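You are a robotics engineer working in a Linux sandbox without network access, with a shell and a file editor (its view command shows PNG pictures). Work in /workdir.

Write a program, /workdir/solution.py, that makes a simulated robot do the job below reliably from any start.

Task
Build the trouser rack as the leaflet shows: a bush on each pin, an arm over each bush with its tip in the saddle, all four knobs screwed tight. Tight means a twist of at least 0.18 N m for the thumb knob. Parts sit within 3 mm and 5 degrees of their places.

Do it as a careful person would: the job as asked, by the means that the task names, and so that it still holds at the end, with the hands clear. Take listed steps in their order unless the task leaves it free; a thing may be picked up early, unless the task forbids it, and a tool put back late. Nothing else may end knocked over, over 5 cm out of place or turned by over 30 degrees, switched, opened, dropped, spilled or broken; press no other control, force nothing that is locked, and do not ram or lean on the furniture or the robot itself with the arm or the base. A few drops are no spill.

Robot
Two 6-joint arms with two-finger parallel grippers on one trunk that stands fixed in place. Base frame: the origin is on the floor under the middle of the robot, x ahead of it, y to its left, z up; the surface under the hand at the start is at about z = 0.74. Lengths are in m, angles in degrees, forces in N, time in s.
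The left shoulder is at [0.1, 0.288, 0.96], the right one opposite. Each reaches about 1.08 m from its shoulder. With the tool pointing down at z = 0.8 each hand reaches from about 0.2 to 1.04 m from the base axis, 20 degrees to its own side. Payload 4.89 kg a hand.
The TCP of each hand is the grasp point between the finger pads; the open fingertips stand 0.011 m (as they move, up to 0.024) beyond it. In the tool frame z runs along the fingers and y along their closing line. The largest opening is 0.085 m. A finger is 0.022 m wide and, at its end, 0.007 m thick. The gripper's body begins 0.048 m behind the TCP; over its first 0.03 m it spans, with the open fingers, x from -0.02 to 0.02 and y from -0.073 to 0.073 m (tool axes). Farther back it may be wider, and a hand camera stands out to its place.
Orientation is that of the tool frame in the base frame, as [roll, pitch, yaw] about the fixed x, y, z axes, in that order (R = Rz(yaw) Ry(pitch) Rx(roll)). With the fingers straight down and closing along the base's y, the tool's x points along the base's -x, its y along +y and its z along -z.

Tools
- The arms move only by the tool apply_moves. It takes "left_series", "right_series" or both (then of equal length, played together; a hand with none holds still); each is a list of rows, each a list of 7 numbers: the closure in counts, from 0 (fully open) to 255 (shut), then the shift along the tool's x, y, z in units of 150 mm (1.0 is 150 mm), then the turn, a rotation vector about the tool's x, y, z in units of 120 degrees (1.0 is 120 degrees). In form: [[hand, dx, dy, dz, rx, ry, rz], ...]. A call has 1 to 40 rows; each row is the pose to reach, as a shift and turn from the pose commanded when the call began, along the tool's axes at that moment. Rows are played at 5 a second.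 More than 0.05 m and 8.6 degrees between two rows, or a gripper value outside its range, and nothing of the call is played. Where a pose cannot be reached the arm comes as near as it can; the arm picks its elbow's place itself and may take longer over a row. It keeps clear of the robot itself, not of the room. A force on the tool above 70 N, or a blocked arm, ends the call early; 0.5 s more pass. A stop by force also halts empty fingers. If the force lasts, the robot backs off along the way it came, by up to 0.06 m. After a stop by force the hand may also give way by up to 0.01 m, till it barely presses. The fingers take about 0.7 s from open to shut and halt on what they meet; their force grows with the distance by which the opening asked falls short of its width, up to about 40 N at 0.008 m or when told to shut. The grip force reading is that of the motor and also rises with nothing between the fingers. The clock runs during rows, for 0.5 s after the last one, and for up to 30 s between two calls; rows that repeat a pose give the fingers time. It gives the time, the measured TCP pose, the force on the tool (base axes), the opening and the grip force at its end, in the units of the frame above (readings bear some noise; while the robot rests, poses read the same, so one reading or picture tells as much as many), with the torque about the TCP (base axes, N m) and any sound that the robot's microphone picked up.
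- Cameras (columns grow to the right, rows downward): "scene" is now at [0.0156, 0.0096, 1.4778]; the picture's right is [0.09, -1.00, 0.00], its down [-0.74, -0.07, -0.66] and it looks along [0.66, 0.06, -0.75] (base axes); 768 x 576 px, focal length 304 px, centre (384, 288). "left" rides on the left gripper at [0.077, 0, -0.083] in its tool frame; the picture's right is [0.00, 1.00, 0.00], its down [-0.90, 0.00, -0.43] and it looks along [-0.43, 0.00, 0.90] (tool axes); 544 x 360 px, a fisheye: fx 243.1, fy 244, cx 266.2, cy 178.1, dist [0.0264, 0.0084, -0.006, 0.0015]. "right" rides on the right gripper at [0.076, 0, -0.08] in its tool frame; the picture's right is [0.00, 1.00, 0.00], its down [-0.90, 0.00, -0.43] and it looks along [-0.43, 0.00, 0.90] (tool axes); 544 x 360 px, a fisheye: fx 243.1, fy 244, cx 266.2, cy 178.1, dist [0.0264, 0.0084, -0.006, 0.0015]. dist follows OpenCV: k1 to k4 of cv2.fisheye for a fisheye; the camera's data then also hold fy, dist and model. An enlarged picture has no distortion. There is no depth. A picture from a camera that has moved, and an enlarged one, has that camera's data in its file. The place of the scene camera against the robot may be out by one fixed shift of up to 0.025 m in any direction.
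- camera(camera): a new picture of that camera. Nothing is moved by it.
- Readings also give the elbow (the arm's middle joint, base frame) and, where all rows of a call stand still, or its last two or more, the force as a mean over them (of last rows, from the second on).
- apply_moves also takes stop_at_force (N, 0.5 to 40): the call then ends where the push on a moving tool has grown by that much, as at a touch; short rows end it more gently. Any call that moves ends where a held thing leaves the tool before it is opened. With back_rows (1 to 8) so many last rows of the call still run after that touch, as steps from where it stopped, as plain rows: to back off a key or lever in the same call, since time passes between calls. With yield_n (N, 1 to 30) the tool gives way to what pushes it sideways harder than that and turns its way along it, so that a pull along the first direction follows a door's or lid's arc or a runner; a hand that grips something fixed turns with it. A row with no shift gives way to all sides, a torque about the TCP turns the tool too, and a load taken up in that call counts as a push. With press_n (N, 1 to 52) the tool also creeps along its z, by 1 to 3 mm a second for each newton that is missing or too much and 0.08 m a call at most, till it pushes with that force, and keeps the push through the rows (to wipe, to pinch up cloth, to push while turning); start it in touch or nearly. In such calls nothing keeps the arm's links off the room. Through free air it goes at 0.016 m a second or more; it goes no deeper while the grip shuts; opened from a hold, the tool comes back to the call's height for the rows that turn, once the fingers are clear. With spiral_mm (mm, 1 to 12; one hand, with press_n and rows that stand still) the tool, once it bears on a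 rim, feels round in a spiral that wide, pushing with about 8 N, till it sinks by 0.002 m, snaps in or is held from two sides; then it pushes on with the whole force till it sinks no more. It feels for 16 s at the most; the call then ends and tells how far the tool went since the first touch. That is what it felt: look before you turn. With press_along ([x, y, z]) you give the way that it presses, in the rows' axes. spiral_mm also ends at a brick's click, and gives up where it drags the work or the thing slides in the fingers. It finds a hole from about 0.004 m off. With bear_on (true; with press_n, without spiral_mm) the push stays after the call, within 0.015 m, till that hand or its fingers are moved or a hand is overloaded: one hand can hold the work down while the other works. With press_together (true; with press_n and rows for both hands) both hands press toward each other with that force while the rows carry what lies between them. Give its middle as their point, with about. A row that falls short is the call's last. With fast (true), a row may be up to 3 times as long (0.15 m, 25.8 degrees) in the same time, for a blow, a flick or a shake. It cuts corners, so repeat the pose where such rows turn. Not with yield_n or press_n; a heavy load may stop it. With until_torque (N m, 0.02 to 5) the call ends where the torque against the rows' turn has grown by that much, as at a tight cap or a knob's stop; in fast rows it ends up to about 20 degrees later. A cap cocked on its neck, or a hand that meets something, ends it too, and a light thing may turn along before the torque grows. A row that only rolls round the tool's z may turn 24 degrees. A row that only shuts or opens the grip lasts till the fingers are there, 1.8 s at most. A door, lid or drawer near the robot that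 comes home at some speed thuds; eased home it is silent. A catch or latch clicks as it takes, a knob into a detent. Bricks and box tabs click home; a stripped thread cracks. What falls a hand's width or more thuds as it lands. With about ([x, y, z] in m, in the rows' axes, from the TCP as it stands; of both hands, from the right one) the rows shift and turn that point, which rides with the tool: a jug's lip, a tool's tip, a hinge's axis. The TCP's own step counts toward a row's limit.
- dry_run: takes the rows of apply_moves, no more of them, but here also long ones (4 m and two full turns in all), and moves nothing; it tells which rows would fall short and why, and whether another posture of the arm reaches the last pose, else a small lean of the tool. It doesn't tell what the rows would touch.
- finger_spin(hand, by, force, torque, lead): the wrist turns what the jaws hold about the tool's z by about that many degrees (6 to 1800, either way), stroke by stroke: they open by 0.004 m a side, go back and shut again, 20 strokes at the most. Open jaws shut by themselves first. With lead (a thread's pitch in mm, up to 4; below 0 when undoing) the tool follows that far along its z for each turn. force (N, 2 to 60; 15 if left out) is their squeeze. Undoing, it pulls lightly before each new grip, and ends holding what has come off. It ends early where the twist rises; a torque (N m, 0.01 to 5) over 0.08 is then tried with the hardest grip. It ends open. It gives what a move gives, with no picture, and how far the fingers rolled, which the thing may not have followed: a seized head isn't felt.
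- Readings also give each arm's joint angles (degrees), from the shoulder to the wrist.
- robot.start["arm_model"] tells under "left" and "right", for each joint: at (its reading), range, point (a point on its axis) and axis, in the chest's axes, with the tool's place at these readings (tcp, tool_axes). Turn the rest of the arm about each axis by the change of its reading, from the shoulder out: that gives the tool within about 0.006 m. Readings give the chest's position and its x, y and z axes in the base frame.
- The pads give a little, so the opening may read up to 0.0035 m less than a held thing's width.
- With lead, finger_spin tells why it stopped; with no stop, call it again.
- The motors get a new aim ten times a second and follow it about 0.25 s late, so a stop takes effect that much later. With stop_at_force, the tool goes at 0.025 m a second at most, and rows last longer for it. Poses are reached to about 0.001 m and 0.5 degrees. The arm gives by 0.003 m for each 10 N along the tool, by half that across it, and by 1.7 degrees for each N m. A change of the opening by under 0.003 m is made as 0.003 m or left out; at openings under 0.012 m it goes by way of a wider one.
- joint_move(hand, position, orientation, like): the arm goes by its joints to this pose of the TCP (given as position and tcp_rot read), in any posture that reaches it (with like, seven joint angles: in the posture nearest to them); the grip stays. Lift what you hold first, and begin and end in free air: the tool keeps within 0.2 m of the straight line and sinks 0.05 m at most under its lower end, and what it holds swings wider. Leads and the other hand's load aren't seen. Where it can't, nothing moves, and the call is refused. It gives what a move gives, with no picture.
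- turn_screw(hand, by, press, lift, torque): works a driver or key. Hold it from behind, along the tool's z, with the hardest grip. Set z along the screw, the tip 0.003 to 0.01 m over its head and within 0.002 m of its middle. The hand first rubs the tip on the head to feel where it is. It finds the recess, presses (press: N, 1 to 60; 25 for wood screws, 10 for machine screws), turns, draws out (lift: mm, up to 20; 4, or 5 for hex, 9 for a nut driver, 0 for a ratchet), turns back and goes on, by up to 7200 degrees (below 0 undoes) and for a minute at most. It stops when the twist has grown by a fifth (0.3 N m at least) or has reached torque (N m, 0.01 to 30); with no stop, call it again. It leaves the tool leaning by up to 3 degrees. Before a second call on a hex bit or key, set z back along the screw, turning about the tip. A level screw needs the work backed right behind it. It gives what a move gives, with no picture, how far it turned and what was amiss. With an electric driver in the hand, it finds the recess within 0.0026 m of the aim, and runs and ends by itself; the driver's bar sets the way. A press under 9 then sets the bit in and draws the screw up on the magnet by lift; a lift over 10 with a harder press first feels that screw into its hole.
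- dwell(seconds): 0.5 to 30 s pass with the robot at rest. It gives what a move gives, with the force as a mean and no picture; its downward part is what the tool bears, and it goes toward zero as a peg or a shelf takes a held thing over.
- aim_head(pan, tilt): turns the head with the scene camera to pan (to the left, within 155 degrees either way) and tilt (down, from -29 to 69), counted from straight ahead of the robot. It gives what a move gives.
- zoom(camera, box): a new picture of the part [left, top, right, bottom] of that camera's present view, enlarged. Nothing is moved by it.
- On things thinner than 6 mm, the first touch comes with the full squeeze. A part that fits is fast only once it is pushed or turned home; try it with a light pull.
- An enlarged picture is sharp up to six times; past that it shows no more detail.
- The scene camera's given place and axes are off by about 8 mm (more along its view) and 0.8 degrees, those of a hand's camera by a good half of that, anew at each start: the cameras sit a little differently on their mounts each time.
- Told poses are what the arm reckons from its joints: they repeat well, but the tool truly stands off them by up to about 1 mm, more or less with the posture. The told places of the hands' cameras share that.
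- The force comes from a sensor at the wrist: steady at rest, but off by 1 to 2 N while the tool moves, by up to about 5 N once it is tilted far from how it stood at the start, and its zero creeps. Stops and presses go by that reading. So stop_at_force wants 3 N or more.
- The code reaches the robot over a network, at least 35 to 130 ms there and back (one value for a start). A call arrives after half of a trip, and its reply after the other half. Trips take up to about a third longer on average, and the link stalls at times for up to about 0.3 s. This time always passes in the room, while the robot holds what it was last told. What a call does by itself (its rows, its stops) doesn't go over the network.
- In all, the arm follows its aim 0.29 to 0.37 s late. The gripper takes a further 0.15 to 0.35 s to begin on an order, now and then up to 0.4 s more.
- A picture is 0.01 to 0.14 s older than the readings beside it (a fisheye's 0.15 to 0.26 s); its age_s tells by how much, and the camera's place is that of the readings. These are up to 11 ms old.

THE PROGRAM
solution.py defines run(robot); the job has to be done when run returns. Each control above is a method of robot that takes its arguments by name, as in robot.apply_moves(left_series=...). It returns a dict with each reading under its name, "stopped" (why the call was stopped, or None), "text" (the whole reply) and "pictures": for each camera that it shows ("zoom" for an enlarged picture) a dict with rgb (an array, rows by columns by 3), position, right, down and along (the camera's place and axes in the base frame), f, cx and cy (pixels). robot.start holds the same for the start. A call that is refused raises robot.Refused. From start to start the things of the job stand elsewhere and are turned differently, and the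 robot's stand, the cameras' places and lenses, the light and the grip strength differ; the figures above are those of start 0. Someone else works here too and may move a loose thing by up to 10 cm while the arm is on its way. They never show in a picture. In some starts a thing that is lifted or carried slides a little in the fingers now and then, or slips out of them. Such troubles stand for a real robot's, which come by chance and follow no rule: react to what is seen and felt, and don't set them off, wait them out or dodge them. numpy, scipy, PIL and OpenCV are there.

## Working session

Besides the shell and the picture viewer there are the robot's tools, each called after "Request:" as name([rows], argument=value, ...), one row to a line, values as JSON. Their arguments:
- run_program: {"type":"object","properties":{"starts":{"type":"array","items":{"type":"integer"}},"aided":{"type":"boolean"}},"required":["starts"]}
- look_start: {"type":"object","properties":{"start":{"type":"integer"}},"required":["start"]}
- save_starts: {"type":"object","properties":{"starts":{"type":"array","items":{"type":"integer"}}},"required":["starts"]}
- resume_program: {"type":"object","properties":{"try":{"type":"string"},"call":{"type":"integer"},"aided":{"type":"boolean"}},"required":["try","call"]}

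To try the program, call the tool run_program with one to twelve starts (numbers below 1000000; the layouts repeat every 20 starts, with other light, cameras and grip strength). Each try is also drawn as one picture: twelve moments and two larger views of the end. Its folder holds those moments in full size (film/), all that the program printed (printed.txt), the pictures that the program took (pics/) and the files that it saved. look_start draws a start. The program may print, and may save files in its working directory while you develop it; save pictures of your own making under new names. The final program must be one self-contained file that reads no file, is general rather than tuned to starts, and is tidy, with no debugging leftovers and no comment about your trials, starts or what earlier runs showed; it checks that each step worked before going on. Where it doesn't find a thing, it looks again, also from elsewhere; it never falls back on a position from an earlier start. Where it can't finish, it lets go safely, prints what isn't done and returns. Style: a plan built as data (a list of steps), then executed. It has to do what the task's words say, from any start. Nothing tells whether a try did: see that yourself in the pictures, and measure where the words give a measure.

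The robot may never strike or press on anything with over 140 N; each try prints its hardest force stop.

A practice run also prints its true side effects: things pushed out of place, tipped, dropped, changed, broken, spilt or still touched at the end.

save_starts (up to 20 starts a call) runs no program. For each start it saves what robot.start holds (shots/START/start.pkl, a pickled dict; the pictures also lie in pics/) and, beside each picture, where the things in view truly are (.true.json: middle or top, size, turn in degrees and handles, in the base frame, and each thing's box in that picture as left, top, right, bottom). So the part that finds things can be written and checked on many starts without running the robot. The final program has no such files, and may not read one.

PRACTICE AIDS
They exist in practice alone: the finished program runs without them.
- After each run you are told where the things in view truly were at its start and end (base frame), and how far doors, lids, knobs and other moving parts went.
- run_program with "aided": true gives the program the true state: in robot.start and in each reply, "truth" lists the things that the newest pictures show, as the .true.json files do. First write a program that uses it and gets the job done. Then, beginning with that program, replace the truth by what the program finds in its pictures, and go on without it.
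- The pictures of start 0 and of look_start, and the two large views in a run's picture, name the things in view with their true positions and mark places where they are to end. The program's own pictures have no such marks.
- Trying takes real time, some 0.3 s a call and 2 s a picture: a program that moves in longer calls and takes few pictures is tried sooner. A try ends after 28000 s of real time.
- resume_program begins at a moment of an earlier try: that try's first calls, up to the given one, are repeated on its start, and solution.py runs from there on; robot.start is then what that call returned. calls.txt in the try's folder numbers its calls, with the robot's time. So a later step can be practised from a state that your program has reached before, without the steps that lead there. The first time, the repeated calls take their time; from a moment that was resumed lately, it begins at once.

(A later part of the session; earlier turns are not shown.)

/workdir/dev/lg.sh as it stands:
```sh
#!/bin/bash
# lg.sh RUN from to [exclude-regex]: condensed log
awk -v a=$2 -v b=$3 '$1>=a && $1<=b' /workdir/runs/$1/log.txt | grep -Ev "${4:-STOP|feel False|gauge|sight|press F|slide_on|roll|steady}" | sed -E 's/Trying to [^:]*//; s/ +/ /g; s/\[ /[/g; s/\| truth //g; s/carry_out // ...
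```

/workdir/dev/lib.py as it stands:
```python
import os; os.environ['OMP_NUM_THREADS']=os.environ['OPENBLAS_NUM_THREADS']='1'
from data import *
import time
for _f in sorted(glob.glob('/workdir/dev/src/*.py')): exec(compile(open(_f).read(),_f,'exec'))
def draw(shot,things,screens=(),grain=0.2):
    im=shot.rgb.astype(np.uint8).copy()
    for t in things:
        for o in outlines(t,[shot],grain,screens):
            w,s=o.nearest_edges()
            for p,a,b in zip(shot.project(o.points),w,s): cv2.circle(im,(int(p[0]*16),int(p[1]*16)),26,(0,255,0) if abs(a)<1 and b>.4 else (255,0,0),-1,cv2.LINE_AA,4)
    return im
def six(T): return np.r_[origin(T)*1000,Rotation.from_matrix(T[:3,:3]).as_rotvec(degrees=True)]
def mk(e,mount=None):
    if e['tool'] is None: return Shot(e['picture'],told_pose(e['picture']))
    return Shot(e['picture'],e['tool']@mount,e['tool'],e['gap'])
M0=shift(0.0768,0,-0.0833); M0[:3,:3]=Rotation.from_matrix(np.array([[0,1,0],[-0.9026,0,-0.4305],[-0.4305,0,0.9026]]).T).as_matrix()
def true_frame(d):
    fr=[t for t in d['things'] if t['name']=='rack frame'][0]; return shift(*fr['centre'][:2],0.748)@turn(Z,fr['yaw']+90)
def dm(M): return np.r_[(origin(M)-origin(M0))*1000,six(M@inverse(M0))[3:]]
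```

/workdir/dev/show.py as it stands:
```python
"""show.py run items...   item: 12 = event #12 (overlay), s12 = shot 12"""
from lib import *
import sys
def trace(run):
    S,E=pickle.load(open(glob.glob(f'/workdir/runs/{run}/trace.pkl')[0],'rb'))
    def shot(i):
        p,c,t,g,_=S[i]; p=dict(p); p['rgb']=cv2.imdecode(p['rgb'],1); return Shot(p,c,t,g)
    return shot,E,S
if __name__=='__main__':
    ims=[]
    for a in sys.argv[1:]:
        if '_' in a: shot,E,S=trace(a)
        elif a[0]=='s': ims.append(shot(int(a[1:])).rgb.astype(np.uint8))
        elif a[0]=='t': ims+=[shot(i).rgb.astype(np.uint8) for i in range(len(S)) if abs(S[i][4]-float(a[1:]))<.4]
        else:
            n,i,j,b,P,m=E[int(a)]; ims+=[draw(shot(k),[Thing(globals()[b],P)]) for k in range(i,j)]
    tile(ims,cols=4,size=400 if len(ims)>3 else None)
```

Request:
run_program(starts=[120,121,122,123,124,125,126,127,130,131], aided=true)

```text
start 120: the program ran to its end; ended at 1389 s after 771 calls; force stops 0; side effects: none; picture: runs/028_start120/film.png
truly, at the start (base frame, m): rack frame middle [0.682, 0.115, 0.775], turned -89.0 degrees; nylon bush middle [0.498, 0.368, 0.752], turned -112.0 degrees; trouser arm middle [0.676, 0.43, 0.762], turned -89.0 degrees; nylon bush middle [0.633, 0.364, 0.756], turned -89.0 degrees; trouser arm middle [0.675, 0.495, 0.762], turned -89.0 degrees; nylon bush middle [0.623, -0.322, 0.756], turned -20.0 degrees; trouser arm middle [0.688, -0.2, 0.762], turned -89.0 degrees; nylon bush middle [0.642, -0.136, 0.756], turned -89.0 degrees; trouser arm middle [0.69, -0.265, 0.762], turned -89.0 degrees; thumb knob middle [0.734, 0.386, 0.756], turned 156.0 degrees; thumb knob middle [0.831, 0.379, 0.756], turned 43.0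 degrees; thumb knob middle [0.689, -0.143, 0.756], turned 122.0 degrees; thumb knob middle [0.765, -0.148, 0.756], turned -4.0 degrees; cream work board middle [0.682, 0.115, 0.748], turned -89.0 degrees; rack leaflet middle [1.005, -0.3, 0.873], turned -88.0 degrees; white lounge t-shirt middle [0.988, 0.017, 0.784], its own corners (two of the hem, then the upper outer ends) [[1.082, 0.025, 0.743], [0.978, -0.001, 0.742], [1.069, 0.146, 0.752], [1.057, -0.042, 0.741]], the middle of its top edge [0.878, 0.049, 0.745], 12% lying open
truly, at the end (base frame, m): rack frame middle [0.681, 0.111, 0.775], turned -89.0 degrees; nylon bush middle [0.811, 0.248, 0.786], turned -132.0 degrees; trouser arm middle [0.677, 0.156, 0.788], turned -90.0 degrees; nylon bush middle [0.812, 0.157, 0.786], turned -120.0 degrees; trouser arm middle [0.676, 0.247, 0.788], turned -89.0 degrees; nylon bush middle [0.814, -0.022, 0.786], turned -3.0 degrees; trouser arm middle [0.679, 0.067, 0.788], turned -89.0 degrees; nylon bush middle [0.814, 0.068, 0.786], turned -74.0 degrees; trouser arm middle [0.679, -0.024, 0.788], turned -89.0 degrees; thumb knob middle [0.812, 0.158, 0.803], turned 21.0 degrees; thumb knob middle [0.811, 0.248, 0.809], turned -134.0 degrees; thumb knob middle [0.814, -0.022, 0.809], turned 1.0 degrees; thumb knob middle [0.813, 0.068, 0.809], turned -104.0 degrees
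The rack is built: four bushes, four arms, four knobs screwed tight.

start 121: the program ran to its end; ended at 698 s after 434 calls; force stops 0; side effects: none; picture: runs/028_start121/film.png
truly, at the start (base frame, m): rack frame middle [0.532, -0.035, 0.775], turned -90.0 degrees; nylon bush middle [0.488, 0.404, 0.756], turned -5.0 degrees; trouser arm middle [0.53, 0.28, 0.762], turned -90.0 degrees; nylon bush middle [0.486, 0.215, 0.756], turned -90.0 degrees; trouser arm middle [0.53, 0.345, 0.762], turned -90.0 degrees; nylon bush middle [0.446, -0.285, 0.756], turned -94.0 degrees; trouser arm middle [0.533, -0.35, 0.762], turned -90.0 degrees; nylon bush middle [0.436, -0.459, 0.756], turned -63.0 degrees; trouser arm middle [0.533, -0.415, 0.762], turned -90.0 degrees; thumb knob middle [0.708, 0.205, 0.754], turned 21.0 degrees; thumb knob middle [0.636, 0.216, 0.756], turned -90.0 degrees; thumb knob middle [0.568, -0.285, 0.756], turned -90.0 degrees; thumb knob middle [0.678, -0.279, 0.756], turned -176.0 degrees; cream work board middle [0.532, -0.035, 0.748], turned -90.0 degrees; olive lounge shorts middle [0.849, 0.184, 0.77], its own corners (two of the hem, then the upper outer ends) [[0.898, 0.176, 0.741], [0.894, 0.287, 0.741], [0.778, 0.309, 0.744], [0.752, 0.168, 0.743]], the middle of its top edge [0.826, 0.266, 0.741], 19% lying open; white lounge t-shirt middle [0.838, -0.133, 0.784], its own corners (two of the hem, then the upper outer ends) [[0.932, -0.125, 0.743], [0.828, -0.151, 0.742], [0.919, -0.004, 0.752], [0.907, -0.192, 0.741]], the middle of its top edge [0.728, -0.101, 0.745], 12% lying open
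truly, at the end (base frame, m): rack frame middle [0.532, -0.035, 0.775], turned -90.0 degrees; nylon bush middle [0.663, 0.101, 0.786], turned -89.0 degrees; trouser arm middle [0.784, 0.039, 0.769], turned -86.0 degrees; nylon bush middle [0.664, 0.01, 0.786], turned -104.0 degrees; trouser arm middle [0.529, 0.01, 0.788], turned -90.0 degrees; nylon bush middle [0.664, -0.079, 0.786], turned -78.0 degrees; trouser arm middle [0.533, -0.35, 0.762], turned -90.0 degrees; nylon bush middle [0.664, -0.17, 0.786], turned -18.0 degrees; trouser arm middle [0.533, -0.415, 0.762], turned -90.0 degrees; thumb knob middle [0.708, 0.205, 0.754], turned 21.0 degrees; thumb knob middle [0.636, 0.216, 0.756], turned -90.0 degrees; thumb knob middle [0.568, -0.285, 0.756], turned -90.0 degrees; thumb knob middle [0.678, -0.279, 0.756], turned -176.0 degrees
Not done: put the arm on the outer left pin; put the arm on the inner right pin; put the a

start 122: the program ran to its end; ended at 916 s after 582 calls; force stops 0; side effects: none; picture: runs/028_start122/film.png
truly, at the start (base frame, m): rack frame middle [0.626, 0.061, 0.775], turned -91.0 degrees; nylon bush middle [0.452, 0.305, 0.753], turned -40.0 degrees; trouser arm middle [0.63, 0.376, 0.762], turned -91.0 degrees; nylon bush middle [0.61, 0.311, 0.756], turned 176.0 degrees; trouser arm middle [0.631, 0.441, 0.762], turned -91.0 degrees; nylon bush middle [0.583, -0.375, 0.756], turned 16.0 degrees; trouser arm middle [0.621, -0.254, 0.762], turned -91.0 degrees; nylon bush middle [0.577, -0.188, 0.756], turned -91.0 degrees; trouser arm middle [0.62, -0.319, 0.762], turned -91.0 degrees; thumb knob middle [0.703, 0.312, 0.756], turned 178.0 degrees; thumb knob middle [0.785, 0.304, 0.756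], turned -4.0 degrees; thumb knob middle [0.66, -0.177, 0.756], turned 10.0 degrees; thumb knob middle [0.758, -0.202, 0.756], turned 150.0 degrees; cream work board middle [0.626, 0.061, 0.748], turned -91.0 degrees
truly, at the end (base frame, m): rack frame middle [0.626, 0.061, 0.775], turned -91.0 degrees; nylon bush middle [0.761, 0.194, 0.786], turned -40.0 degrees; trouser arm middle [0.625, 0.105, 0.788], turned -91.0 degrees; nylon bush middle [0.759, 0.104, 0.786], turned 151.0 degrees; trouser arm middle [0.626, 0.196, 0.788], turned -91.0 degrees; nylon bush middle [0.757, -0.076, 0.786], turned 45.0 degrees; trouser arm middle [0.624, 0.016, 0.788], turned 89.0 degrees; nylon bush middle [0.758, 0.014, 0.786], turned -103.0 degrees; trouser arm middle [0.622, -0.074, 0.788], turned -91.0 degrees; thumb knob middle [0.703, 0.312, 0.756], turned 178.0 degrees; thumb knob middle [0.785, 0.304, 0.756], turned -4.0 degrees; thumb knob middle [0.66, -0.177, 0.756], turned 10.0 degrees; thumb knob middle [0.758, -0.202, 0.756], turned 150.0 degrees
The rack is built: four bushes, four arms, four knobs screwed tight.

start 123: the program ran to its end; ended at 684 s after 439 calls; force stops 0; side effects: none; picture: runs/028_start123/film.png
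truly, at the start (base frame, m): rack frame middle [0.525, 0.01, 0.775], turned -90.0 degrees; nylon bush middle [0.37, 0.245, 0.756], turned 110.0 degrees; trouser arm middle [0.525, 0.325, 0.762], turned -90.0 degrees; nylon bush middle [0.418, 0.262, 0.756], turned -167.0 degrees; trouser arm middle [0.525, 0.39, 0.762], turned -90.0 degrees; nylon bush middle [0.37, -0.257, 0.756], turned -39.0 degrees; trouser arm middle [0.525, -0.305, 0.762], turned -90.0 degrees; nylon bush middle [0.542, -0.419, 0.756], turned -167.0 degrees; trouser arm middle [0.525, -0.37, 0.762], turned -90.0 degrees; thumb knob middle [0.534, 0.275, 0.756], turned 126.0 degrees; thumb knob middle [0.596, 0.264, 0.756], turned -171.0 degrees; thumb knob middle [0.514, -0.234, 0.756], turned -102.0 degrees; thumb knob middle [0.619, -0.414, 0.756], turned -29.0 degrees; cream work board middle [0.525, 0.01, 0.748], turned -90.0 degrees; rack leaflet middle [0.885, -0.424, 0.873], turned -94.0 degrees; white lounge t-shirt middle [0.838, -0.083, 0.784], its own corners (two of the hem, then the upper outer ends) [[0.932, -0.075, 0.743], [0.828, -0.101, 0.742], [0.919, 0.046, 0.752], [0.907, -0.142, 0.741]], the middle of its top edge [0.728, -0.051, 0.745], 12% lying open
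truly, at the end (base frame, m): rack frame middle [0.525, 0.01, 0.775], turned -90.0 degrees; nylon bush middle [0.657, 0.144, 0.786], turned 91.0 degrees; trouser arm middle [0.521, 0.055, 0.788], turned -90.0 degrees; nylon bush middle [0.657, 0.055, 0.786], turned 179.0 degrees; trouser arm middle [0.522, 0.145, 0.788], turned -90.0 degrees; nylon bush middle [0.657, -0.035, 0.786], turned -24.0 degrees; trouser arm middle [0.521, -0.035, 0.788], turned -90.0 degrees; nylon bush middle [0.657, -0.125, 0.786], turned -137.0 degrees; trouser arm middle [0.521, -0.125, 0.788], turned 90.0 degrees; thumb knob middle [0.534, 0.275, 0.756], turned 126.0 degrees; thumb knob middle [0.596, 0.264, 0.756], turned -171.0 degrees; thumb knob middle [0.513, -0.24, 0.756], turned -106.0 degrees; thumb knob middle [0.619, -0.414, 0.756], turned -29.0 degrees
The rack is built: four bushes, four arms, four knobs screwed tight.

start 124: the program ran to its end; ended at 1386 s after 814 calls; force stops 0; side effects: none; picture: runs/028_start124/film.png
truly, at the start (base frame, m): rack frame middle [0.625, -0.04, 0.775], turned -90.0 degrees; nylon bush middle [0.483, 0.227, 0.756], turned 102.0 degrees; trouser arm middle [0.625, 0.275, 0.762], turned -90.0 degrees; nylon bush middle [0.533, 0.195, 0.756], turned -66.0 degrees; trouser arm middle [0.695, 0.397, 0.755], turned -101.0 degrees; nylon bush middle [0.627, -0.459, 0.756], turned 166.0 degrees; trouser arm middle [0.625, -0.355, 0.762], turned -90.0 degrees; nylon bush middle [0.605, -0.314, 0.756], turned -155.0 degrees; trouser arm middle [0.625, -0.42, 0.762], turned -90.0 degrees; thumb knob middle [0.718, 0.228, 0.756], turned 51.0 degrees; thumb knob middle [0.801, 0.198, 0.754], turned 101.0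 degrees; thumb knob middle [0.581, -0.486, 0.754], turned -46.0 degrees; thumb knob middle [0.747, -0.305, 0.756], turned 86.0 degrees; rack leaflet middle [0.942, -0.473, 0.873], turned -99.0 degrees; white lounge t-shirt middle [0.938, -0.132, 0.784], its own corners (two of the hem, then the upper outer ends) [[1.032, -0.124, 0.743], [0.928, -0.15, 0.742], [1.019, -0.003, 0.752], [1.007, -0.192, 0.741]], the middle of its top edge [0.828, -0.1, 0.745], 12% lying open; cream work board middle [0.625, -0.04, 0.748], turned -90.0 degrees
truly, at the end (base frame, m): rack frame middle [0.626, -0.041, 0.775], turned -90.0 degrees; nylon bush middle [0.759, 0.094, 0.786], turned 102.0 degrees; trouser arm middle [0.624, 0.004, 0.788], turned -90.0 degrees; nylon bush middle [0.759, 0.004, 0.786], turned -36.0 degrees; trouser arm middle [0.624, 0.094, 0.788], turned -90.0 degrees; nylon bush middle [0.757, -0.176, 0.786], turned -163.0 degrees; trouser arm middle [0.623, -0.086, 0.788], turned -90.0 degrees; nylon bush middle [0.758, -0.086, 0.786], turned -140.0 degrees; trouser arm middle [0.623, -0.176, 0.788], turned -90.0 degrees; thumb knob middle [0.759, 0.094, 0.809], turned 90.0 degrees; thumb knob middle [0.759, 0.004, 0.803], turned 68.0 degrees; thumb knob middle [0.758, -0.176, 0.809], turned -120.0 degrees; thumb knob middle [0.758, -0.086, 0.809], turned -28.0 degrees
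The rack is built: four bushes, four arms, four knobs screwed tight.

start 125: the program ran to its end; ended at 1644 s after 924 calls; force stops 0; side effects: none; picture: runs/028_start125/film.png
truly, at the start (base frame, m): rack frame middle [0.525, -0.04, 0.775], turned -90.0 degrees; nylon bush middle [0.437, 0.379, 0.756], turned -103.0 degrees; trouser arm middle [0.525, 0.275, 0.762], turned -90.0 degrees; nylon bush middle [0.438, 0.323, 0.756], turned 124.0 degrees; trouser arm middle [0.615, 0.387, 0.755], turned 80.0 degrees; nylon bush middle [0.452, -0.464, 0.756], turned -69.0 degrees; trouser arm middle [0.525, -0.355, 0.762], turned -90.0 degrees; nylon bush middle [0.547, -0.309, 0.756], turned -136.0 degrees; trouser arm middle [0.525, -0.42, 0.762], turned -90.0 degrees; thumb knob middle [0.532, 0.229, 0.756], turned -50.0 degrees; thumb knob middle [0.63, 0.21, 0.756], turned -90.0 degrees; thumb knob middle [0.565, -0.464, 0.756], turned 109.0 degrees; thumb knob middle [0.622, -0.307, 0.756], turned 27.0 degrees; white lounge t-shirt middle [0.838, -0.133, 0.784], its own corners (two of the hem, then the upper outer ends) [[0.932, -0.125, 0.743], [0.828, -0.151, 0.742], [0.919, -0.004, 0.752], [0.907, -0.192, 0.741]], the middle of its top edge [0.728, -0.101, 0.745], 12% lying open; rack leaflet middle [0.853, -0.451, 0.873], turned -90.0 degrees; cream work board middle [0.525, -0.04, 0.748], turned -90.0 degrees
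truly, at the end (base frame, m): rack frame middle [0.526, -0.04, 0.775], turned -90.0 degrees; nylon bush middle [0.659, 0.094, 0.786], turned -140.0 degrees; trouser arm middle [0.524, 0.004, 0.788], turned -90.0 degrees; nylon bush middle [0.659, 0.004, 0.786], turned 94.0 degrees; trouser arm middle [0.524, 0.095, 0.788], turned -90.0 degrees; nylon bush middle [0.657, -0.176, 0.786], turned -26.0 degrees; trouser arm middle [0.523, -0.085, 0.788], turned -90.0 degrees; nylon bush middle [0.658, -0.085, 0.786], turned -120.0 degrees; trouser arm middle [0.522, -0.175, 0.788], turned -90.0 degrees; thumb knob middle [0.658, 0.004, 0.803], turned -103.0 degrees; thumb knob middle [0.659, 0.094, 0.809], turned 152.0 degrees; thumb knob middle [0.658, -0.176, 0.809], turned -12.0 degrees; thumb knob middle [0.658, -0.086, 0.809], turned -88.0 degrees
The rack is built: four bushes, four arms, four knobs screwed tight.

start 126: the program ran to its end; ended at 786 s after 468 calls; force stops 0; side effects: none; picture: runs/028_start126/film.png
truly, at the start (base frame, m): rack frame middle [0.672, -0.038, 0.775], turned -91.0 degrees; nylon bush middle [0.585, 0.217, 0.756], turned -99.0 degrees; trouser arm middle [0.693, 0.282, 0.762], turned -91.0 degrees; nylon bush middle [0.513, 0.258, 0.756], turned 108.0 degrees; trouser arm middle [0.679, 0.342, 0.762], turned -91.0 degrees; nylon bush middle [0.589, -0.314, 0.756], turned 87.0 degrees; trouser arm middle [0.665, -0.353, 0.762], turned -91.0 degrees; nylon bush middle [0.645, -0.273, 0.756], turned 3.0 degrees; trouser arm middle [0.664, -0.418, 0.762], turned -91.0 degrees; thumb knob middle [0.716, 0.234, 0.756], turned 137.0 degrees; thumb knob middle [0.823, 0.216, 0.756], turned 150.0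 degrees; thumb knob middle [0.702, -0.289, 0.756], turned -91.0 degrees; thumb knob middle [0.731, -0.485, 0.755], turned -25.0 degrees; rack leaflet middle [1.018, -0.474, 0.873], turned -92.0 degrees; cream work board middle [0.672, -0.038, 0.748], turned -91.0 degrees
truly, at the end (base frame, m): rack frame middle [0.671, -0.035, 0.775], turned -91.0 degrees; nylon bush middle [0.804, 0.009, 0.786], turned -100.0 degrees; trouser arm middle [0.669, 0.01, 0.788], turned -91.0 degrees; nylon bush middle [0.805, 0.099, 0.786], turned 77.0 degrees; trouser arm middle [0.67, 0.1, 0.788], turned -91.0 degrees; nylon bush middle [0.802, -0.171, 0.786], turned 141.0 degrees; trouser arm middle [0.668, -0.08, 0.788], turned -91.0 degrees; nylon bush middle [0.803, -0.081, 0.786], turned -29.0 degrees; trouser arm middle [0.667, -0.169, 0.788], turned -90.0 degrees; thumb knob middle [0.716, 0.234, 0.756], turned 137.0 degrees; thumb knob middle [0.822, 0.235, 0.756], turned 149.0 degrees; thumb knob middle [0.702, -0.289, 0.756], turned -91.0 degrees; thumb knob middle [0.731, -0.485, 0.754], turned -25.0 degrees
The rack is built: four bushes, four arms, four knobs screwed tight.

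start 127: the program ran to its end; ended at 732 s after 417 calls; force stops 0; side effects: none; picture: runs/028_start127/film.png
truly, at the start (base frame, m): rack frame middle [0.625, 0.01, 0.775], turned -90.0 degrees; nylon bush middle [0.446, 0.225, 0.752], turned -149.0 degrees; trouser arm middle [0.625, 0.325, 0.762], turned -90.0 degrees; nylon bush middle [0.446, 0.171, 0.752], turned 155.0 degrees; trouser arm middle [0.658, 0.458, 0.753], turned -110.0 degrees; nylon bush middle [0.446, -0.071, 0.752], turned -164.0 degrees; trouser arm middle [0.625, -0.305, 0.762], turned -90.0 degrees; nylon bush middle [0.446, -0.233, 0.753], turned -78.0 degrees; trouser arm middle [0.625, -0.37, 0.762], turned -90.0 degrees; thumb knob middle [0.66, 0.26, 0.756], turned -90.0 degrees; thumb knob middle [0.73, 0.26, 0.756], turned -90.0 degrees; thumb knob middle [0.561, -0.44, 0.753], turned -137.0 degrees; thumb knob middle [0.792, -0.261, 0.756], turned 159.0 degrees; cream work board middle [0.625, 0.01, 0.748], turned -90.0 degrees; olive lounge shorts middle [0.949, 0.234, 0.77], its own corners (two of the hem, then the upper outer ends) [[0.998, 0.226, 0.741], [0.994, 0.337, 0.741], [0.878, 0.359, 0.744], [0.852, 0.218, 0.743]], the middle of its top edge [0.926, 0.316, 0.741], 19% lying open
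truly, at the end (base frame, m): rack frame middle [0.625, 0.01, 0.775], turned -90.0 degrees; nylon bush middle [0.757, 0.145, 0.786], turned -159.0 degrees; trouser arm middle [0.625, 0.325, 0.762], turned -90.0 degrees; nylon bush middle [0.756, 0.055, 0.786], turned 147.0 degrees; trouser arm middle [0.658, 0.458, 0.753], turned -110.0 degrees; nylon bush middle [0.154, 0.056, 0.054], turned 58.0 degrees; trouser arm middle [0.625, -0.305, 0.762], turned -90.0 degrees; nylon bush middle [0.757, -0.035, 0.786], turned -75.0 degrees; trouser arm middle [0.625, -0.37, 0.762], turned -90.0 degrees; thumb knob middle [0.66, 0.26, 0.756], turned -90.0 degrees; thumb knob middle [0.73, 0.26, 0.756], turned -90.0 degrees; thumb knob middle [0.561, -0.44, 0.753], turned -137.0 degrees; thumb knob middle [0.792, -0.261, 0.756], turned 159.0 degrees
Not done: put the bush on the outer right pin; true up the right camera; true up the left

start 130: the program ran to its end; ended at 1330 s after 755 calls; force stops 0; side effects: none; picture: runs/028_start130/film.png
truly, at the start (base frame, m): rack frame middle [0.538, -0.035, 0.775], turned -90.0 degrees; nylon bush middle [0.413, 0.242, 0.756], turned -170.0 degrees; trouser arm middle [0.536, 0.28, 0.762], turned -90.0 degrees; nylon bush middle [0.479, 0.213, 0.756], turned -113.0 degrees; trouser arm middle [0.559, 0.357, 0.759], turned -102.0 degrees; nylon bush middle [0.535, -0.471, 0.756], turned -17.0 degrees; trouser arm middle [0.539, -0.35, 0.762], turned -90.0 degrees; nylon bush middle [0.377, -0.286, 0.756], turned 108.0 degrees; trouser arm middle [0.539, -0.415, 0.762], turned -90.0 degrees; thumb knob middle [0.533, 0.224, 0.756], turned -161.0 degrees; thumb knob middle [0.631, 0.23,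 0.756], turned -178.0 degrees; thumb knob middle [0.542, -0.304, 0.756], turned -162.0 degrees; thumb knob middle [0.604, -0.293, 0.756], turned -61.0 degrees; cream work board middle [0.538, -0.035, 0.748], turned -90.0 degrees; rack leaflet middle [0.841, -0.458, 0.873], turned -87.0 degrees
truly, at the end (base frame, m): rack frame middle [0.539, -0.035, 0.775], turned -90.0 degrees; nylon bush middle [0.67, 0.1, 0.786], turned -125.0 degrees; trouser arm middle [0.536, 0.01, 0.788], turned -90.0 degrees; nylon bush middle [0.671, 0.011, 0.786], turned -130.0 degrees; trouser arm middle [0.535, 0.1, 0.788], turned -90.0 degrees; nylon bush middle [0.671, -0.169, 0.786], turned 12.0 degrees; trouser arm middle [0.536, -0.08, 0.788], turned -90.0 degrees; nylon bush middle [0.671, -0.079, 0.786], turned 123.0 degrees; trouser arm middle [0.537, -0.17, 0.788], turned -90.0 degrees; thumb knob middle [0.67, 0.101, 0.809], turned 121.0 degrees; thumb knob middle [0.671, 0.011, 0.803], turned 110.0 degrees; thumb knob middle [0.672, -0.169, 0.809], turned 31.0 degrees; thumb knob middle [0.671, -0.079, 0.809], turned -59.0 degrees
The rack is built: four bushes, four arms, four knobs screwed tight.

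start 131: the program ran to its end; ended at 859 s after 525 calls; force stops 0; side effects: none; picture: runs/028_start131/film.png
truly, at the start (base frame, m): rack frame middle [0.526, -0.098, 0.775], turned -89.0 degrees; nylon bush middle [0.346, -0.062, 0.752], turned -74.0 degrees; trouser arm middle [0.52, 0.217, 0.762], turned -89.0 degrees; nylon bush middle [0.476, 0.151, 0.756], turned -89.0 degrees; trouser arm middle [0.559, 0.323, 0.755], turned 85.0 degrees; nylon bush middle [0.524, -0.365, 0.756], turned 61.0 degrees; trouser arm middle [0.532, -0.413, 0.762], turned -89.0 degrees; nylon bush middle [0.373, -0.378, 0.756], turned 10.0 degrees; trouser arm middle [0.534, -0.478, 0.762], turned -89.0 degrees; thumb knob middle [0.543, 0.177, 0.756], turned -4.0 degrees; thumb knob middle [0.626, 0.154, 0.756], turned -89.0 degrees; thumb knob middle [0.471, -0.34, 0.756], turned 126.0 degrees; thumb knob middle [0.675, -0.365, 0.756], turned 150.0 degrees; olive lounge shorts middle [0.849, 0.134, 0.77], its own corners (two of the hem, then the upper outer ends) [[0.898, 0.126, 0.741], [0.894, 0.237, 0.741], [0.778, 0.259, 0.744], [0.752, 0.118, 0.743]], the middle of its top edge [0.826, 0.216, 0.741], 19% lying open; rack leaflet middle [0.895, -0.508, 0.873], turned -94.0 degrees; white lounge t-shirt middle [0.838, -0.183, 0.784], its own corners (two of the hem, then the upper outer ends) [[0.932, -0.175, 0.743], [0.828, -0.201, 0.742], [0.919, -0.054, 0.752], [0.907, -0.242, 0.741]], the middle of its top edge [0.728, -0.151, 0.745], 12% lying open
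truly, at the end (base frame, m): rack frame middle [0.527, -0.098, 0.775], turned -89.0 degrees; nylon bush middle [0.656, 0.039, 0.786], turned -46.0 degrees; trouser arm middle [0.523, -0.053, 0.788], turned 91.0 degrees; nylon bush middle [0.658, -0.051, 0.786], turned -64.0 degrees; trouser arm middle [0.522, 0.036, 0.788], turned -89.0 degrees; nylon bush middle [0.659, -0.14, 0.786], turned 92.0 degrees; trouser arm middle [0.525, -0.143, 0.788], turned -89.0 degrees; nylon bush middle [0.661, -0.231, 0.786], turned 52.0 degrees; trouser arm middle [0.526, -0.233, 0.788], turned 91.0 degrees; thumb knob middle [0.543, 0.177, 0.756], turned -4.0 degrees; thumb knob middle [0.626, 0.165, 0.756], turned -93.0 degrees; thumb knob middle [0.471, -0.354, 0.756], turned 133.0 degrees; thumb knob middle [0.675, -0.365, 0.756], turned 151.0 degrees
The rack is built: four bushes, four arms, four knobs screwed tight.
```

```bash
cd /workdir/dev; rm -rf src_028; cp -r src src_028; grep -n "=====" ../runs/028_start121/log.txt | tail -4 | cut -c1-110; grep -n "=====" ../runs/028_start127/log.txt | tail -4| cut -c1-110; ./lg.sh 028_start127 15 275 | cut -c1-200 | head -50
```

```text
70: 359.2 carry_out ===== true up the left camera True [ 3.03  2.39 -5.48 -0.05 -0.05 -0.01] real 329 call 206
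104: 490.6 carry_out ===== put the arm on the inner left pin True  real 486 call 293
143: 693.6 carry_out ===== put the arm on the outer left pin False  real 644 call 433
144: 698.1 carry_out ===== take the hands clear True  real 647 call 434
30: 131.3 carry_out ===== put the bush on the outer left pin True  real 129 call 75
51: 229.5 carry_out ===== put the bush on the inner right pin True  real 232 call 132
180: 728.4 carry_out ===== put the bush on the outer right pin False  real 786 call 416
181: 732.3 carry_out ===== take the hands clear True  real 790 call 417
 15.8 ===== see the right hand's fingers True [-4.65 -2.27 -2.9 0. -0. -0. ] real 15 call 6
 25.6 ===== see the left hand's fingers True [-5.51 1.93 3.33 -0. -0. 0. ] real 22 call 9
 31.3 ===== find the frame True [625. 8.9 748. -0. 0. 0.2] 0.59 real 28 call 13
 35.5 survey s4 b[-181 163]0.96 b[-181 217]0.85 a[10 454]0.98 a[14 316]0.93 k[102 252]1.19 k[33 248]1.13
 44.6 examine #0 bush [-173.8 162.1 -2.4] tilt 31.4 hd -135.9 m 0.79 d[1.1 -0.5 -0.4] t32
 44.6 choose [-188.9 162.3 22.4] yaw -20 lean [-0. -31.] room 13.3 lee 105 floor 2.9
 56.4 choose [131.8 44.9 59. ] yaw -15 lean [0. -1.] room 6.2 lee 27 floor 35.8
 81.1 examine #4 bush [131.6 44.6 30.7] tilt 0.4 hd -0.0 m 0.80 d[0.3 -0.4 -0.3] t0
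 81.1 ===== put the bush on the inner left pin True real 81 call 44
 86.3 survey s16 b[-181 216]0.87 a[12 452]0.99 a[13 314]0.97 k[102 248]1.21 k[32 247]1.15 k[130 373]0.63
 95.0 examine #5 bush [-174. 215.5 -2.3] tilt 30.0 hd 136.0 m 0.78 d[0.7 -0.5 -0.2] t30
 95.0 choose [-186.6 215.1 25.6] yaw -9 lean [1. -20.] room 21.8 lee 63 floor 7.3
 106.3 choose [134.9 134.2 61.1] yaw -15 lean [3. 9.] room 7.5 lee 13 floor 37.1
 131.3 examine #9 bush [131.5 135. 30.4] tilt 0.4 hd -0.0 m 0.81 d[-0.4 -0.1 -0.7] t0
 131.3 ===== put the bush on the outer left pin True real 129 call 75
 141.8 survey s28 b[-179 -81]0.94 b[-181 -242]0.89 a[-25 -379]0.99 a[-25 -311]0.99 k[-65 -447]1.24 k[167 -270]1.12 a?[-23 -194]0.70
 151.7 examine #10 bush [-175.7 -79.1 -1.5] tilt 28.7 hd 180.0 m 0.79 d[0.7 0.8 0.5] t28
 151.7 choose [-189.6 -79. 23.9] yaw 30 lean [-0. -29.] room 12.3 lee 173 floor 1.9
 165.1 TEXT heard: thud
 167.8 PRINT : LET FALL call 93 at [-162.1 -74.5 110.5]
 178.8 examine #12 bush [-138.2 -83.8 17.3] tilt 111.4 hd -17.6 m 0.24 d[35. 158.1 9.7] t30
 183.8 survey s37 b[-178 -237]0.94
 192.6 examine #13 bush [-175.4 -241.3 -1.3] tilt 30.4 hd -180.0 m 0.78 d[1.3 0.5 -0.4] t30
 192.6 choose [-188.2 -240.4 26.5] yaw 14 lean [-3. -21.] room 31.4 lee 44 floor 6.3
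 204.1 choose [136. -44. 60.5] yaw 15 lean [-3. 10.] room 6.9 lee 12 floor 36.5
 229.5 examine #17 bush [131.6 -45.1 30.8] tilt 0.2 hd 0.0 m 0.80 d[0. 0.2 0.1] t0
 229.5 ===== put the bush on the inner right pin True real 232 call 132
 234.6 survey s49 a[-24 -379]0.99 a[-22 -313]0.99 k[-67 -445]1.24 k[167 -270]1.14
 237.7 survey s50 a[-26 -317]0.98 b?[123 40]0.72 b?[123 -46]0.54 a?[-139 29]0.85 a?[-18 -192]0.82
 240.3 survey s51 b[-61 -446]0.38 a[18 -317]0.98 k[-68 -446]1.18 k[168 -271]1.02 k[126 -306]0.68 a?[-20 -193]0.76
 249.5 examine #18 bush [-62. -453.3 5.7] tilt 158.0 hd 160.0 m 0.14 d[-190. -409.8 -38.5] t0
 254.3 survey s55 b[-61 -447]0.38 a[18 -317]0.98 k[-67 -445]1.16 k[168 -271]0.98 k[129 -305]0.67 a?[-20 -193]0.75
 257.6 survey s56 b[-63 -443]0.42 a[-23 -314]0.99 a[-23 -380]0.99 k[-65 -445]1.16 k[166 -270]1.00 k[325 -114]0.65 k[385 -381]0.63 b?[127 -52]0.79 a?[-12 -193]0.93 k?[110 
 261.1 survey s57 a[-29 -306]0.96 a[-23 -377]0.95 k[-66 -451]1.13
 265.8 survey s58 k[106 252]1.16 k[166 -271]1.03 k[36 253]1.02 k[338 -22]0.86 k[109 -177]0.78 b?[126 129]0.71 b?[123 43]0.59 b?[122 -42]0.59 a?[-12 188]0.90 a?[-15 -186]0
 269.1 survey s59 k[107 251]1.39 a?[-16 192]0.83
 272.1 survey s60 a[16 317]0.98 a[6 458]0.79 k[106 252]1.19 k[35 252]1.09 k[126 368]0.62 b?[124 138]0.61 a?[-20 195]0.82 a?[-140 95]0.75
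```

```bash
cd /workdir/dev; ./lg.sh 028_start121 490 700 "STOP|feel False|press F" | cut -c1-190 | head -36
```

```text
 490.6 examine #34 arm [133.3 44.1 39.8] tilt 0.2 hd 0.1 m 1.07 d[-6. 0.3 1.2] t0
 490.6 ===== put the arm on the inner left pin True real 486 call 293
 495.6 survey s116 k[101 248]1.30 k[164 241]1.14 k[-164 178]0.72 k[221 325]0.65 k[128 385]0.63 a?[-23 196]0.74
 498.8 survey s117 k[-147 165]0.87 b?[125 -130]0.56 b?[126 -37]0.47 b?[124 136]0.42 a?[-26 47]0.93 a?[-140 64]0.86 a?[-19 192]0.82
 501.6 survey s118 k[90 249]1.41 k[157 239]0.93 k[126 308]0.74 k?[-153 179]0.72
 504.7 survey s119 k[170 239]1.16 k[92 249]1.13 k[109 165]0.87 k[113 43]0.71 k[110 -8]0.71 k[221 322]0.71 k[127 373]0.65 b?[123 141]0.67 a?[-12 51]0.96 a?[-15 194]0.90
 508.3 survey s120 k[104 248]1.10
 513.1 survey s121 a[255 79]0.86 k[102 250]1.37 k[167 232]1.27 k[146 -243]1.16 k[37 -248]1.10 k[327 -35]0.90 k[106 177]0.88 k[111 68]0.85 k[108 -177]0.83 k[107 29]0.70 k[
 518.8 sleeve_near s123 arm [386.9 81.4 -0.2] tilt 8.2 hd 3.3 m 0.67 d[-4.5 0.4 0.1] t9
 530.0 examine #35 arm [113.6 59.5 39.8] tilt 71.1 hd -174.1 m 0.56 d[0.6 0.5 1.2] t9
 530.0 choose [169.6 65.3 45.9] yaw 6 lean [-1. 8.] room 4.1 lee -15 floor 21.9
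 532.8 PRINT : the arm is no longer where it was seen
 541.3 sleeve_near s130 arm [107.6 66.3 44.1] tilt 9.3 hd -176.7 m 0.68 d[-5.5 0.7 1.5] t9
 552.3 examine #36 arm [112.9 59.7 40.2] tilt 71.7 hd -175.1 m 0.56 d[-1.1 -2.1 -6.1] t9
 552.3 choose [169.3 64.4 43.2] yaw 5 lean [-1. 11.] room 3.1 lee -17 floor 18.9
 555.1 PRINT : the arm is no longer where it was seen
 564.0 sleeve_near s137 arm [109.2 65.8 39.9] tilt 8.5 hd -176.7 m 0.68 d[-3.7 0.4 -0.6] t9
 575.2 examine #37 arm [115.6 59. 39.8] tilt 33.5 hd -173.9 m 0.55 d[2.4 0.4 0.2] t9
 575.2 choose [171.7 64.9 45.5] yaw 6 lean [-1. 8.] room 6.0 lee -17 floor 21.4
 578.0 PRINT : the arm is no longer where it was seen
 586.3 sleeve_near s144 arm [108.5 65.2 38. ] tilt 8.0 hd -176.5 m 0.70 d[-4.1 0.3 -1.3] t9
 597.3 examine #38 arm [116.2 59.2 39.1] tilt 34.1 hd -173.9 m 0.56 d[3. 0.4 -0.4] t9
 597.3 choose [172.2 65. 44.9] yaw 6 lean [-1. 8.] room 6.6 lee -18 floor 20.8
 600.1 PRINT : the arm is no longer where it was seen
 608.6 sleeve_near s151 arm [105. 64.9 37.9] tilt 7.2 hd -176.3 m 0.68 d[-7.4 0.5 0.5] t9
 619.8 examine #39 arm [113. 58.8 39. ] tilt 81.3 hd -173.9 m 0.52 d[0. 0.3 1. ] t9
 619.8 choose [169. 64.8 45.4] yaw 6 lean [-1. 7.] room 3.5 lee -14 floor 21.3
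 622.5 PRINT : the arm is no longer where it was seen
 631.5 sleeve_near s158 arm [106.4 65.8 40.4] tilt 7.9 hd -176.6 m 0.69 d[-6.2 0.5 1.4] t9
 642.5 examine #40 arm [113.2 59.5 39.8] tilt 71.1 hd -174.0 m 0.58 d[0.2 0.7 1.3] t9
 642.5 choose [169.2 65.3 46. ] yaw 6 lean [-1. 8.] room 3.7 lee -14 floor 21.9
 645.3 PRINT : the arm is no longer where it was seen
 653.8 sleeve_near s165 arm [106.6 65.4 40.5] tilt 7.9 hd -176.5 m 0.69 d[-6. 0.4 1.4] t9
 665.0 examine #41 arm [115.4 60.1 38.6] tilt 46.2 hd -174.2 m 0.55 d[2.4 0.7 0.2] t9
 665.0 choose [171.4 65.7 44.8] yaw 6 lean [-1. 8.] room 6.0 lee -16 floor 20.7
 667.8 PRINT : the arm is no longer where it was seen
```

```bash
cd /workdir/dev; ./lg.sh 028_start121 360 490 "feel False|press F" | cut -c1-170 | head -36; python3 show.py 028_start121 s122 s123 s124 s125
```

```text
 365.1 survey s81 a[-19 315]0.97 a[-19 381]0.96 k[104 249]1.25 k[166 242]1.08 k[-152 186]0.81 a?[-22 197]0.73
 369.9 sleeve_near s83 arm [136.4 315.9 12.7] tilt 0.0 hd 0.0 m 0.56 d[-4.4 0.9 -0.6] t0
 376.1 examine #25 arm [135. 316. 14.2] tilt 1.2 hd 0.2 m 1.01 d[-5.8 0.5 -2.1] t0
 376.1 choose [79.8 316.1 26.7] yaw 0 lean [0. -1.] room 29.4 lee 29 floor 3.4
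 385.4 gauge #26 [-55.18 0.07 12.86] axis [-0.7 0.2 -0.1] gap 13.2 m 0.72 d[-7.1 0.2 0.9] t0
 389.1 TEXT heard: thud
 392.2 PRINT : LET FALL call 226 at [77.2 44.4 109.9]
 400.4 sleeve_near s90 arm [132.4 44.3 6.2] tilt 0.7 hd -0.1 m 0.00 d[-259.2 -33.5 -12.5] t9
 400.4 examine #27 arm [132.4 44.3 6.2] tilt 0.7 hd -0.1 m 0.00 d[-259.2 -33.5 -12.5] t9
 402.6 survey s91 k[102 253]0.80 k[-161 181]0.77 k[131 304]0.73 k[271 -7]0.67 b?[125 -40]0.55 b?[122 134]0.43 a?[-140 74]0.85 a?[-23 191]0.71 k?[-113 176]0.68
 406.3 survey s92 a[13 382]0.96 k[104 248]1.29 k[165 243]1.10 k[-146 186]0.80 k[129 321]0.65 a?[-22 197]0.72
 411.4 sleeve_near s94 arm [135.7 380.4 12.7] tilt 0.0 hd 0.0 m 0.64 d[-5.4 0.4 -0.6] t0
 417.3 examine #28 arm [135.1 381. 14.4] tilt 1.1 hd 0.3 m 1.04 d[-6. 0.3 -1.6] t0
 417.3 choose [79.8 380.9 27. ] yaw 0 lean [0. -1.] room 39.8 lee 29 floor 3.7
 426.3 gauge #29 [-54.37 0.16 12.6 ] axis [-0.6 0.1 0. ] gap 13.2 m 0.64 d[-7.2 0.4 0.7] t0
 426.3 choose [77.5 44.9 52. ] yaw 0 lean [0. -1.] room 25.4 lee 90 floor 28.8
 432.6 sight #30 bush [132.21 134.98 30. ] m 0.75 frame [531.2 -34.13 748.77 0.26]
 437.4 sight #31 bush [132.02 44.67 30. ] m 0.62 frame [530.87 -34.12 749.24 0.26]
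 439.9 gauge #32 [-54.34 0.16 12.53] axis [-0.6 -0. 0. ] gap 13.2 m 0.68 d[-6.8 0. 1. ] t1
 444.2 STOP call 264 stopped in row 9 (left hand): the force on the tool changed by as much as was asked
 444.2 feel True F [-0.8 -0.2 1.2] err [0.3 -0.2 8.2]
 451.8 sleeve_near s107 arm [134.3 44.6 46.7] tilt 1.4 hd -0.2 m 0.61 d[-5. 1.6 -0.5] t2
 457.9 examine #33 arm [133.2 44.3 49.9] tilt 2.1 hd 0.1 m 1.04 d[-6.1 0.5 1.2] t2
 463.0 STOP call 276 stopped in row 8 (left hand): the force on the tool changed by as much as was asked
 463.0 feel True F [-0.8 0.1 2.6] err [0.3 -0.1 6.6]
 473.1 press_home None
 478.5 sleeve_near s111 arm [134.2 45.4 38.7] tilt 0.0 hd 0.1 m 0.63 d[-5.1 1.6 -0.1] t0
```

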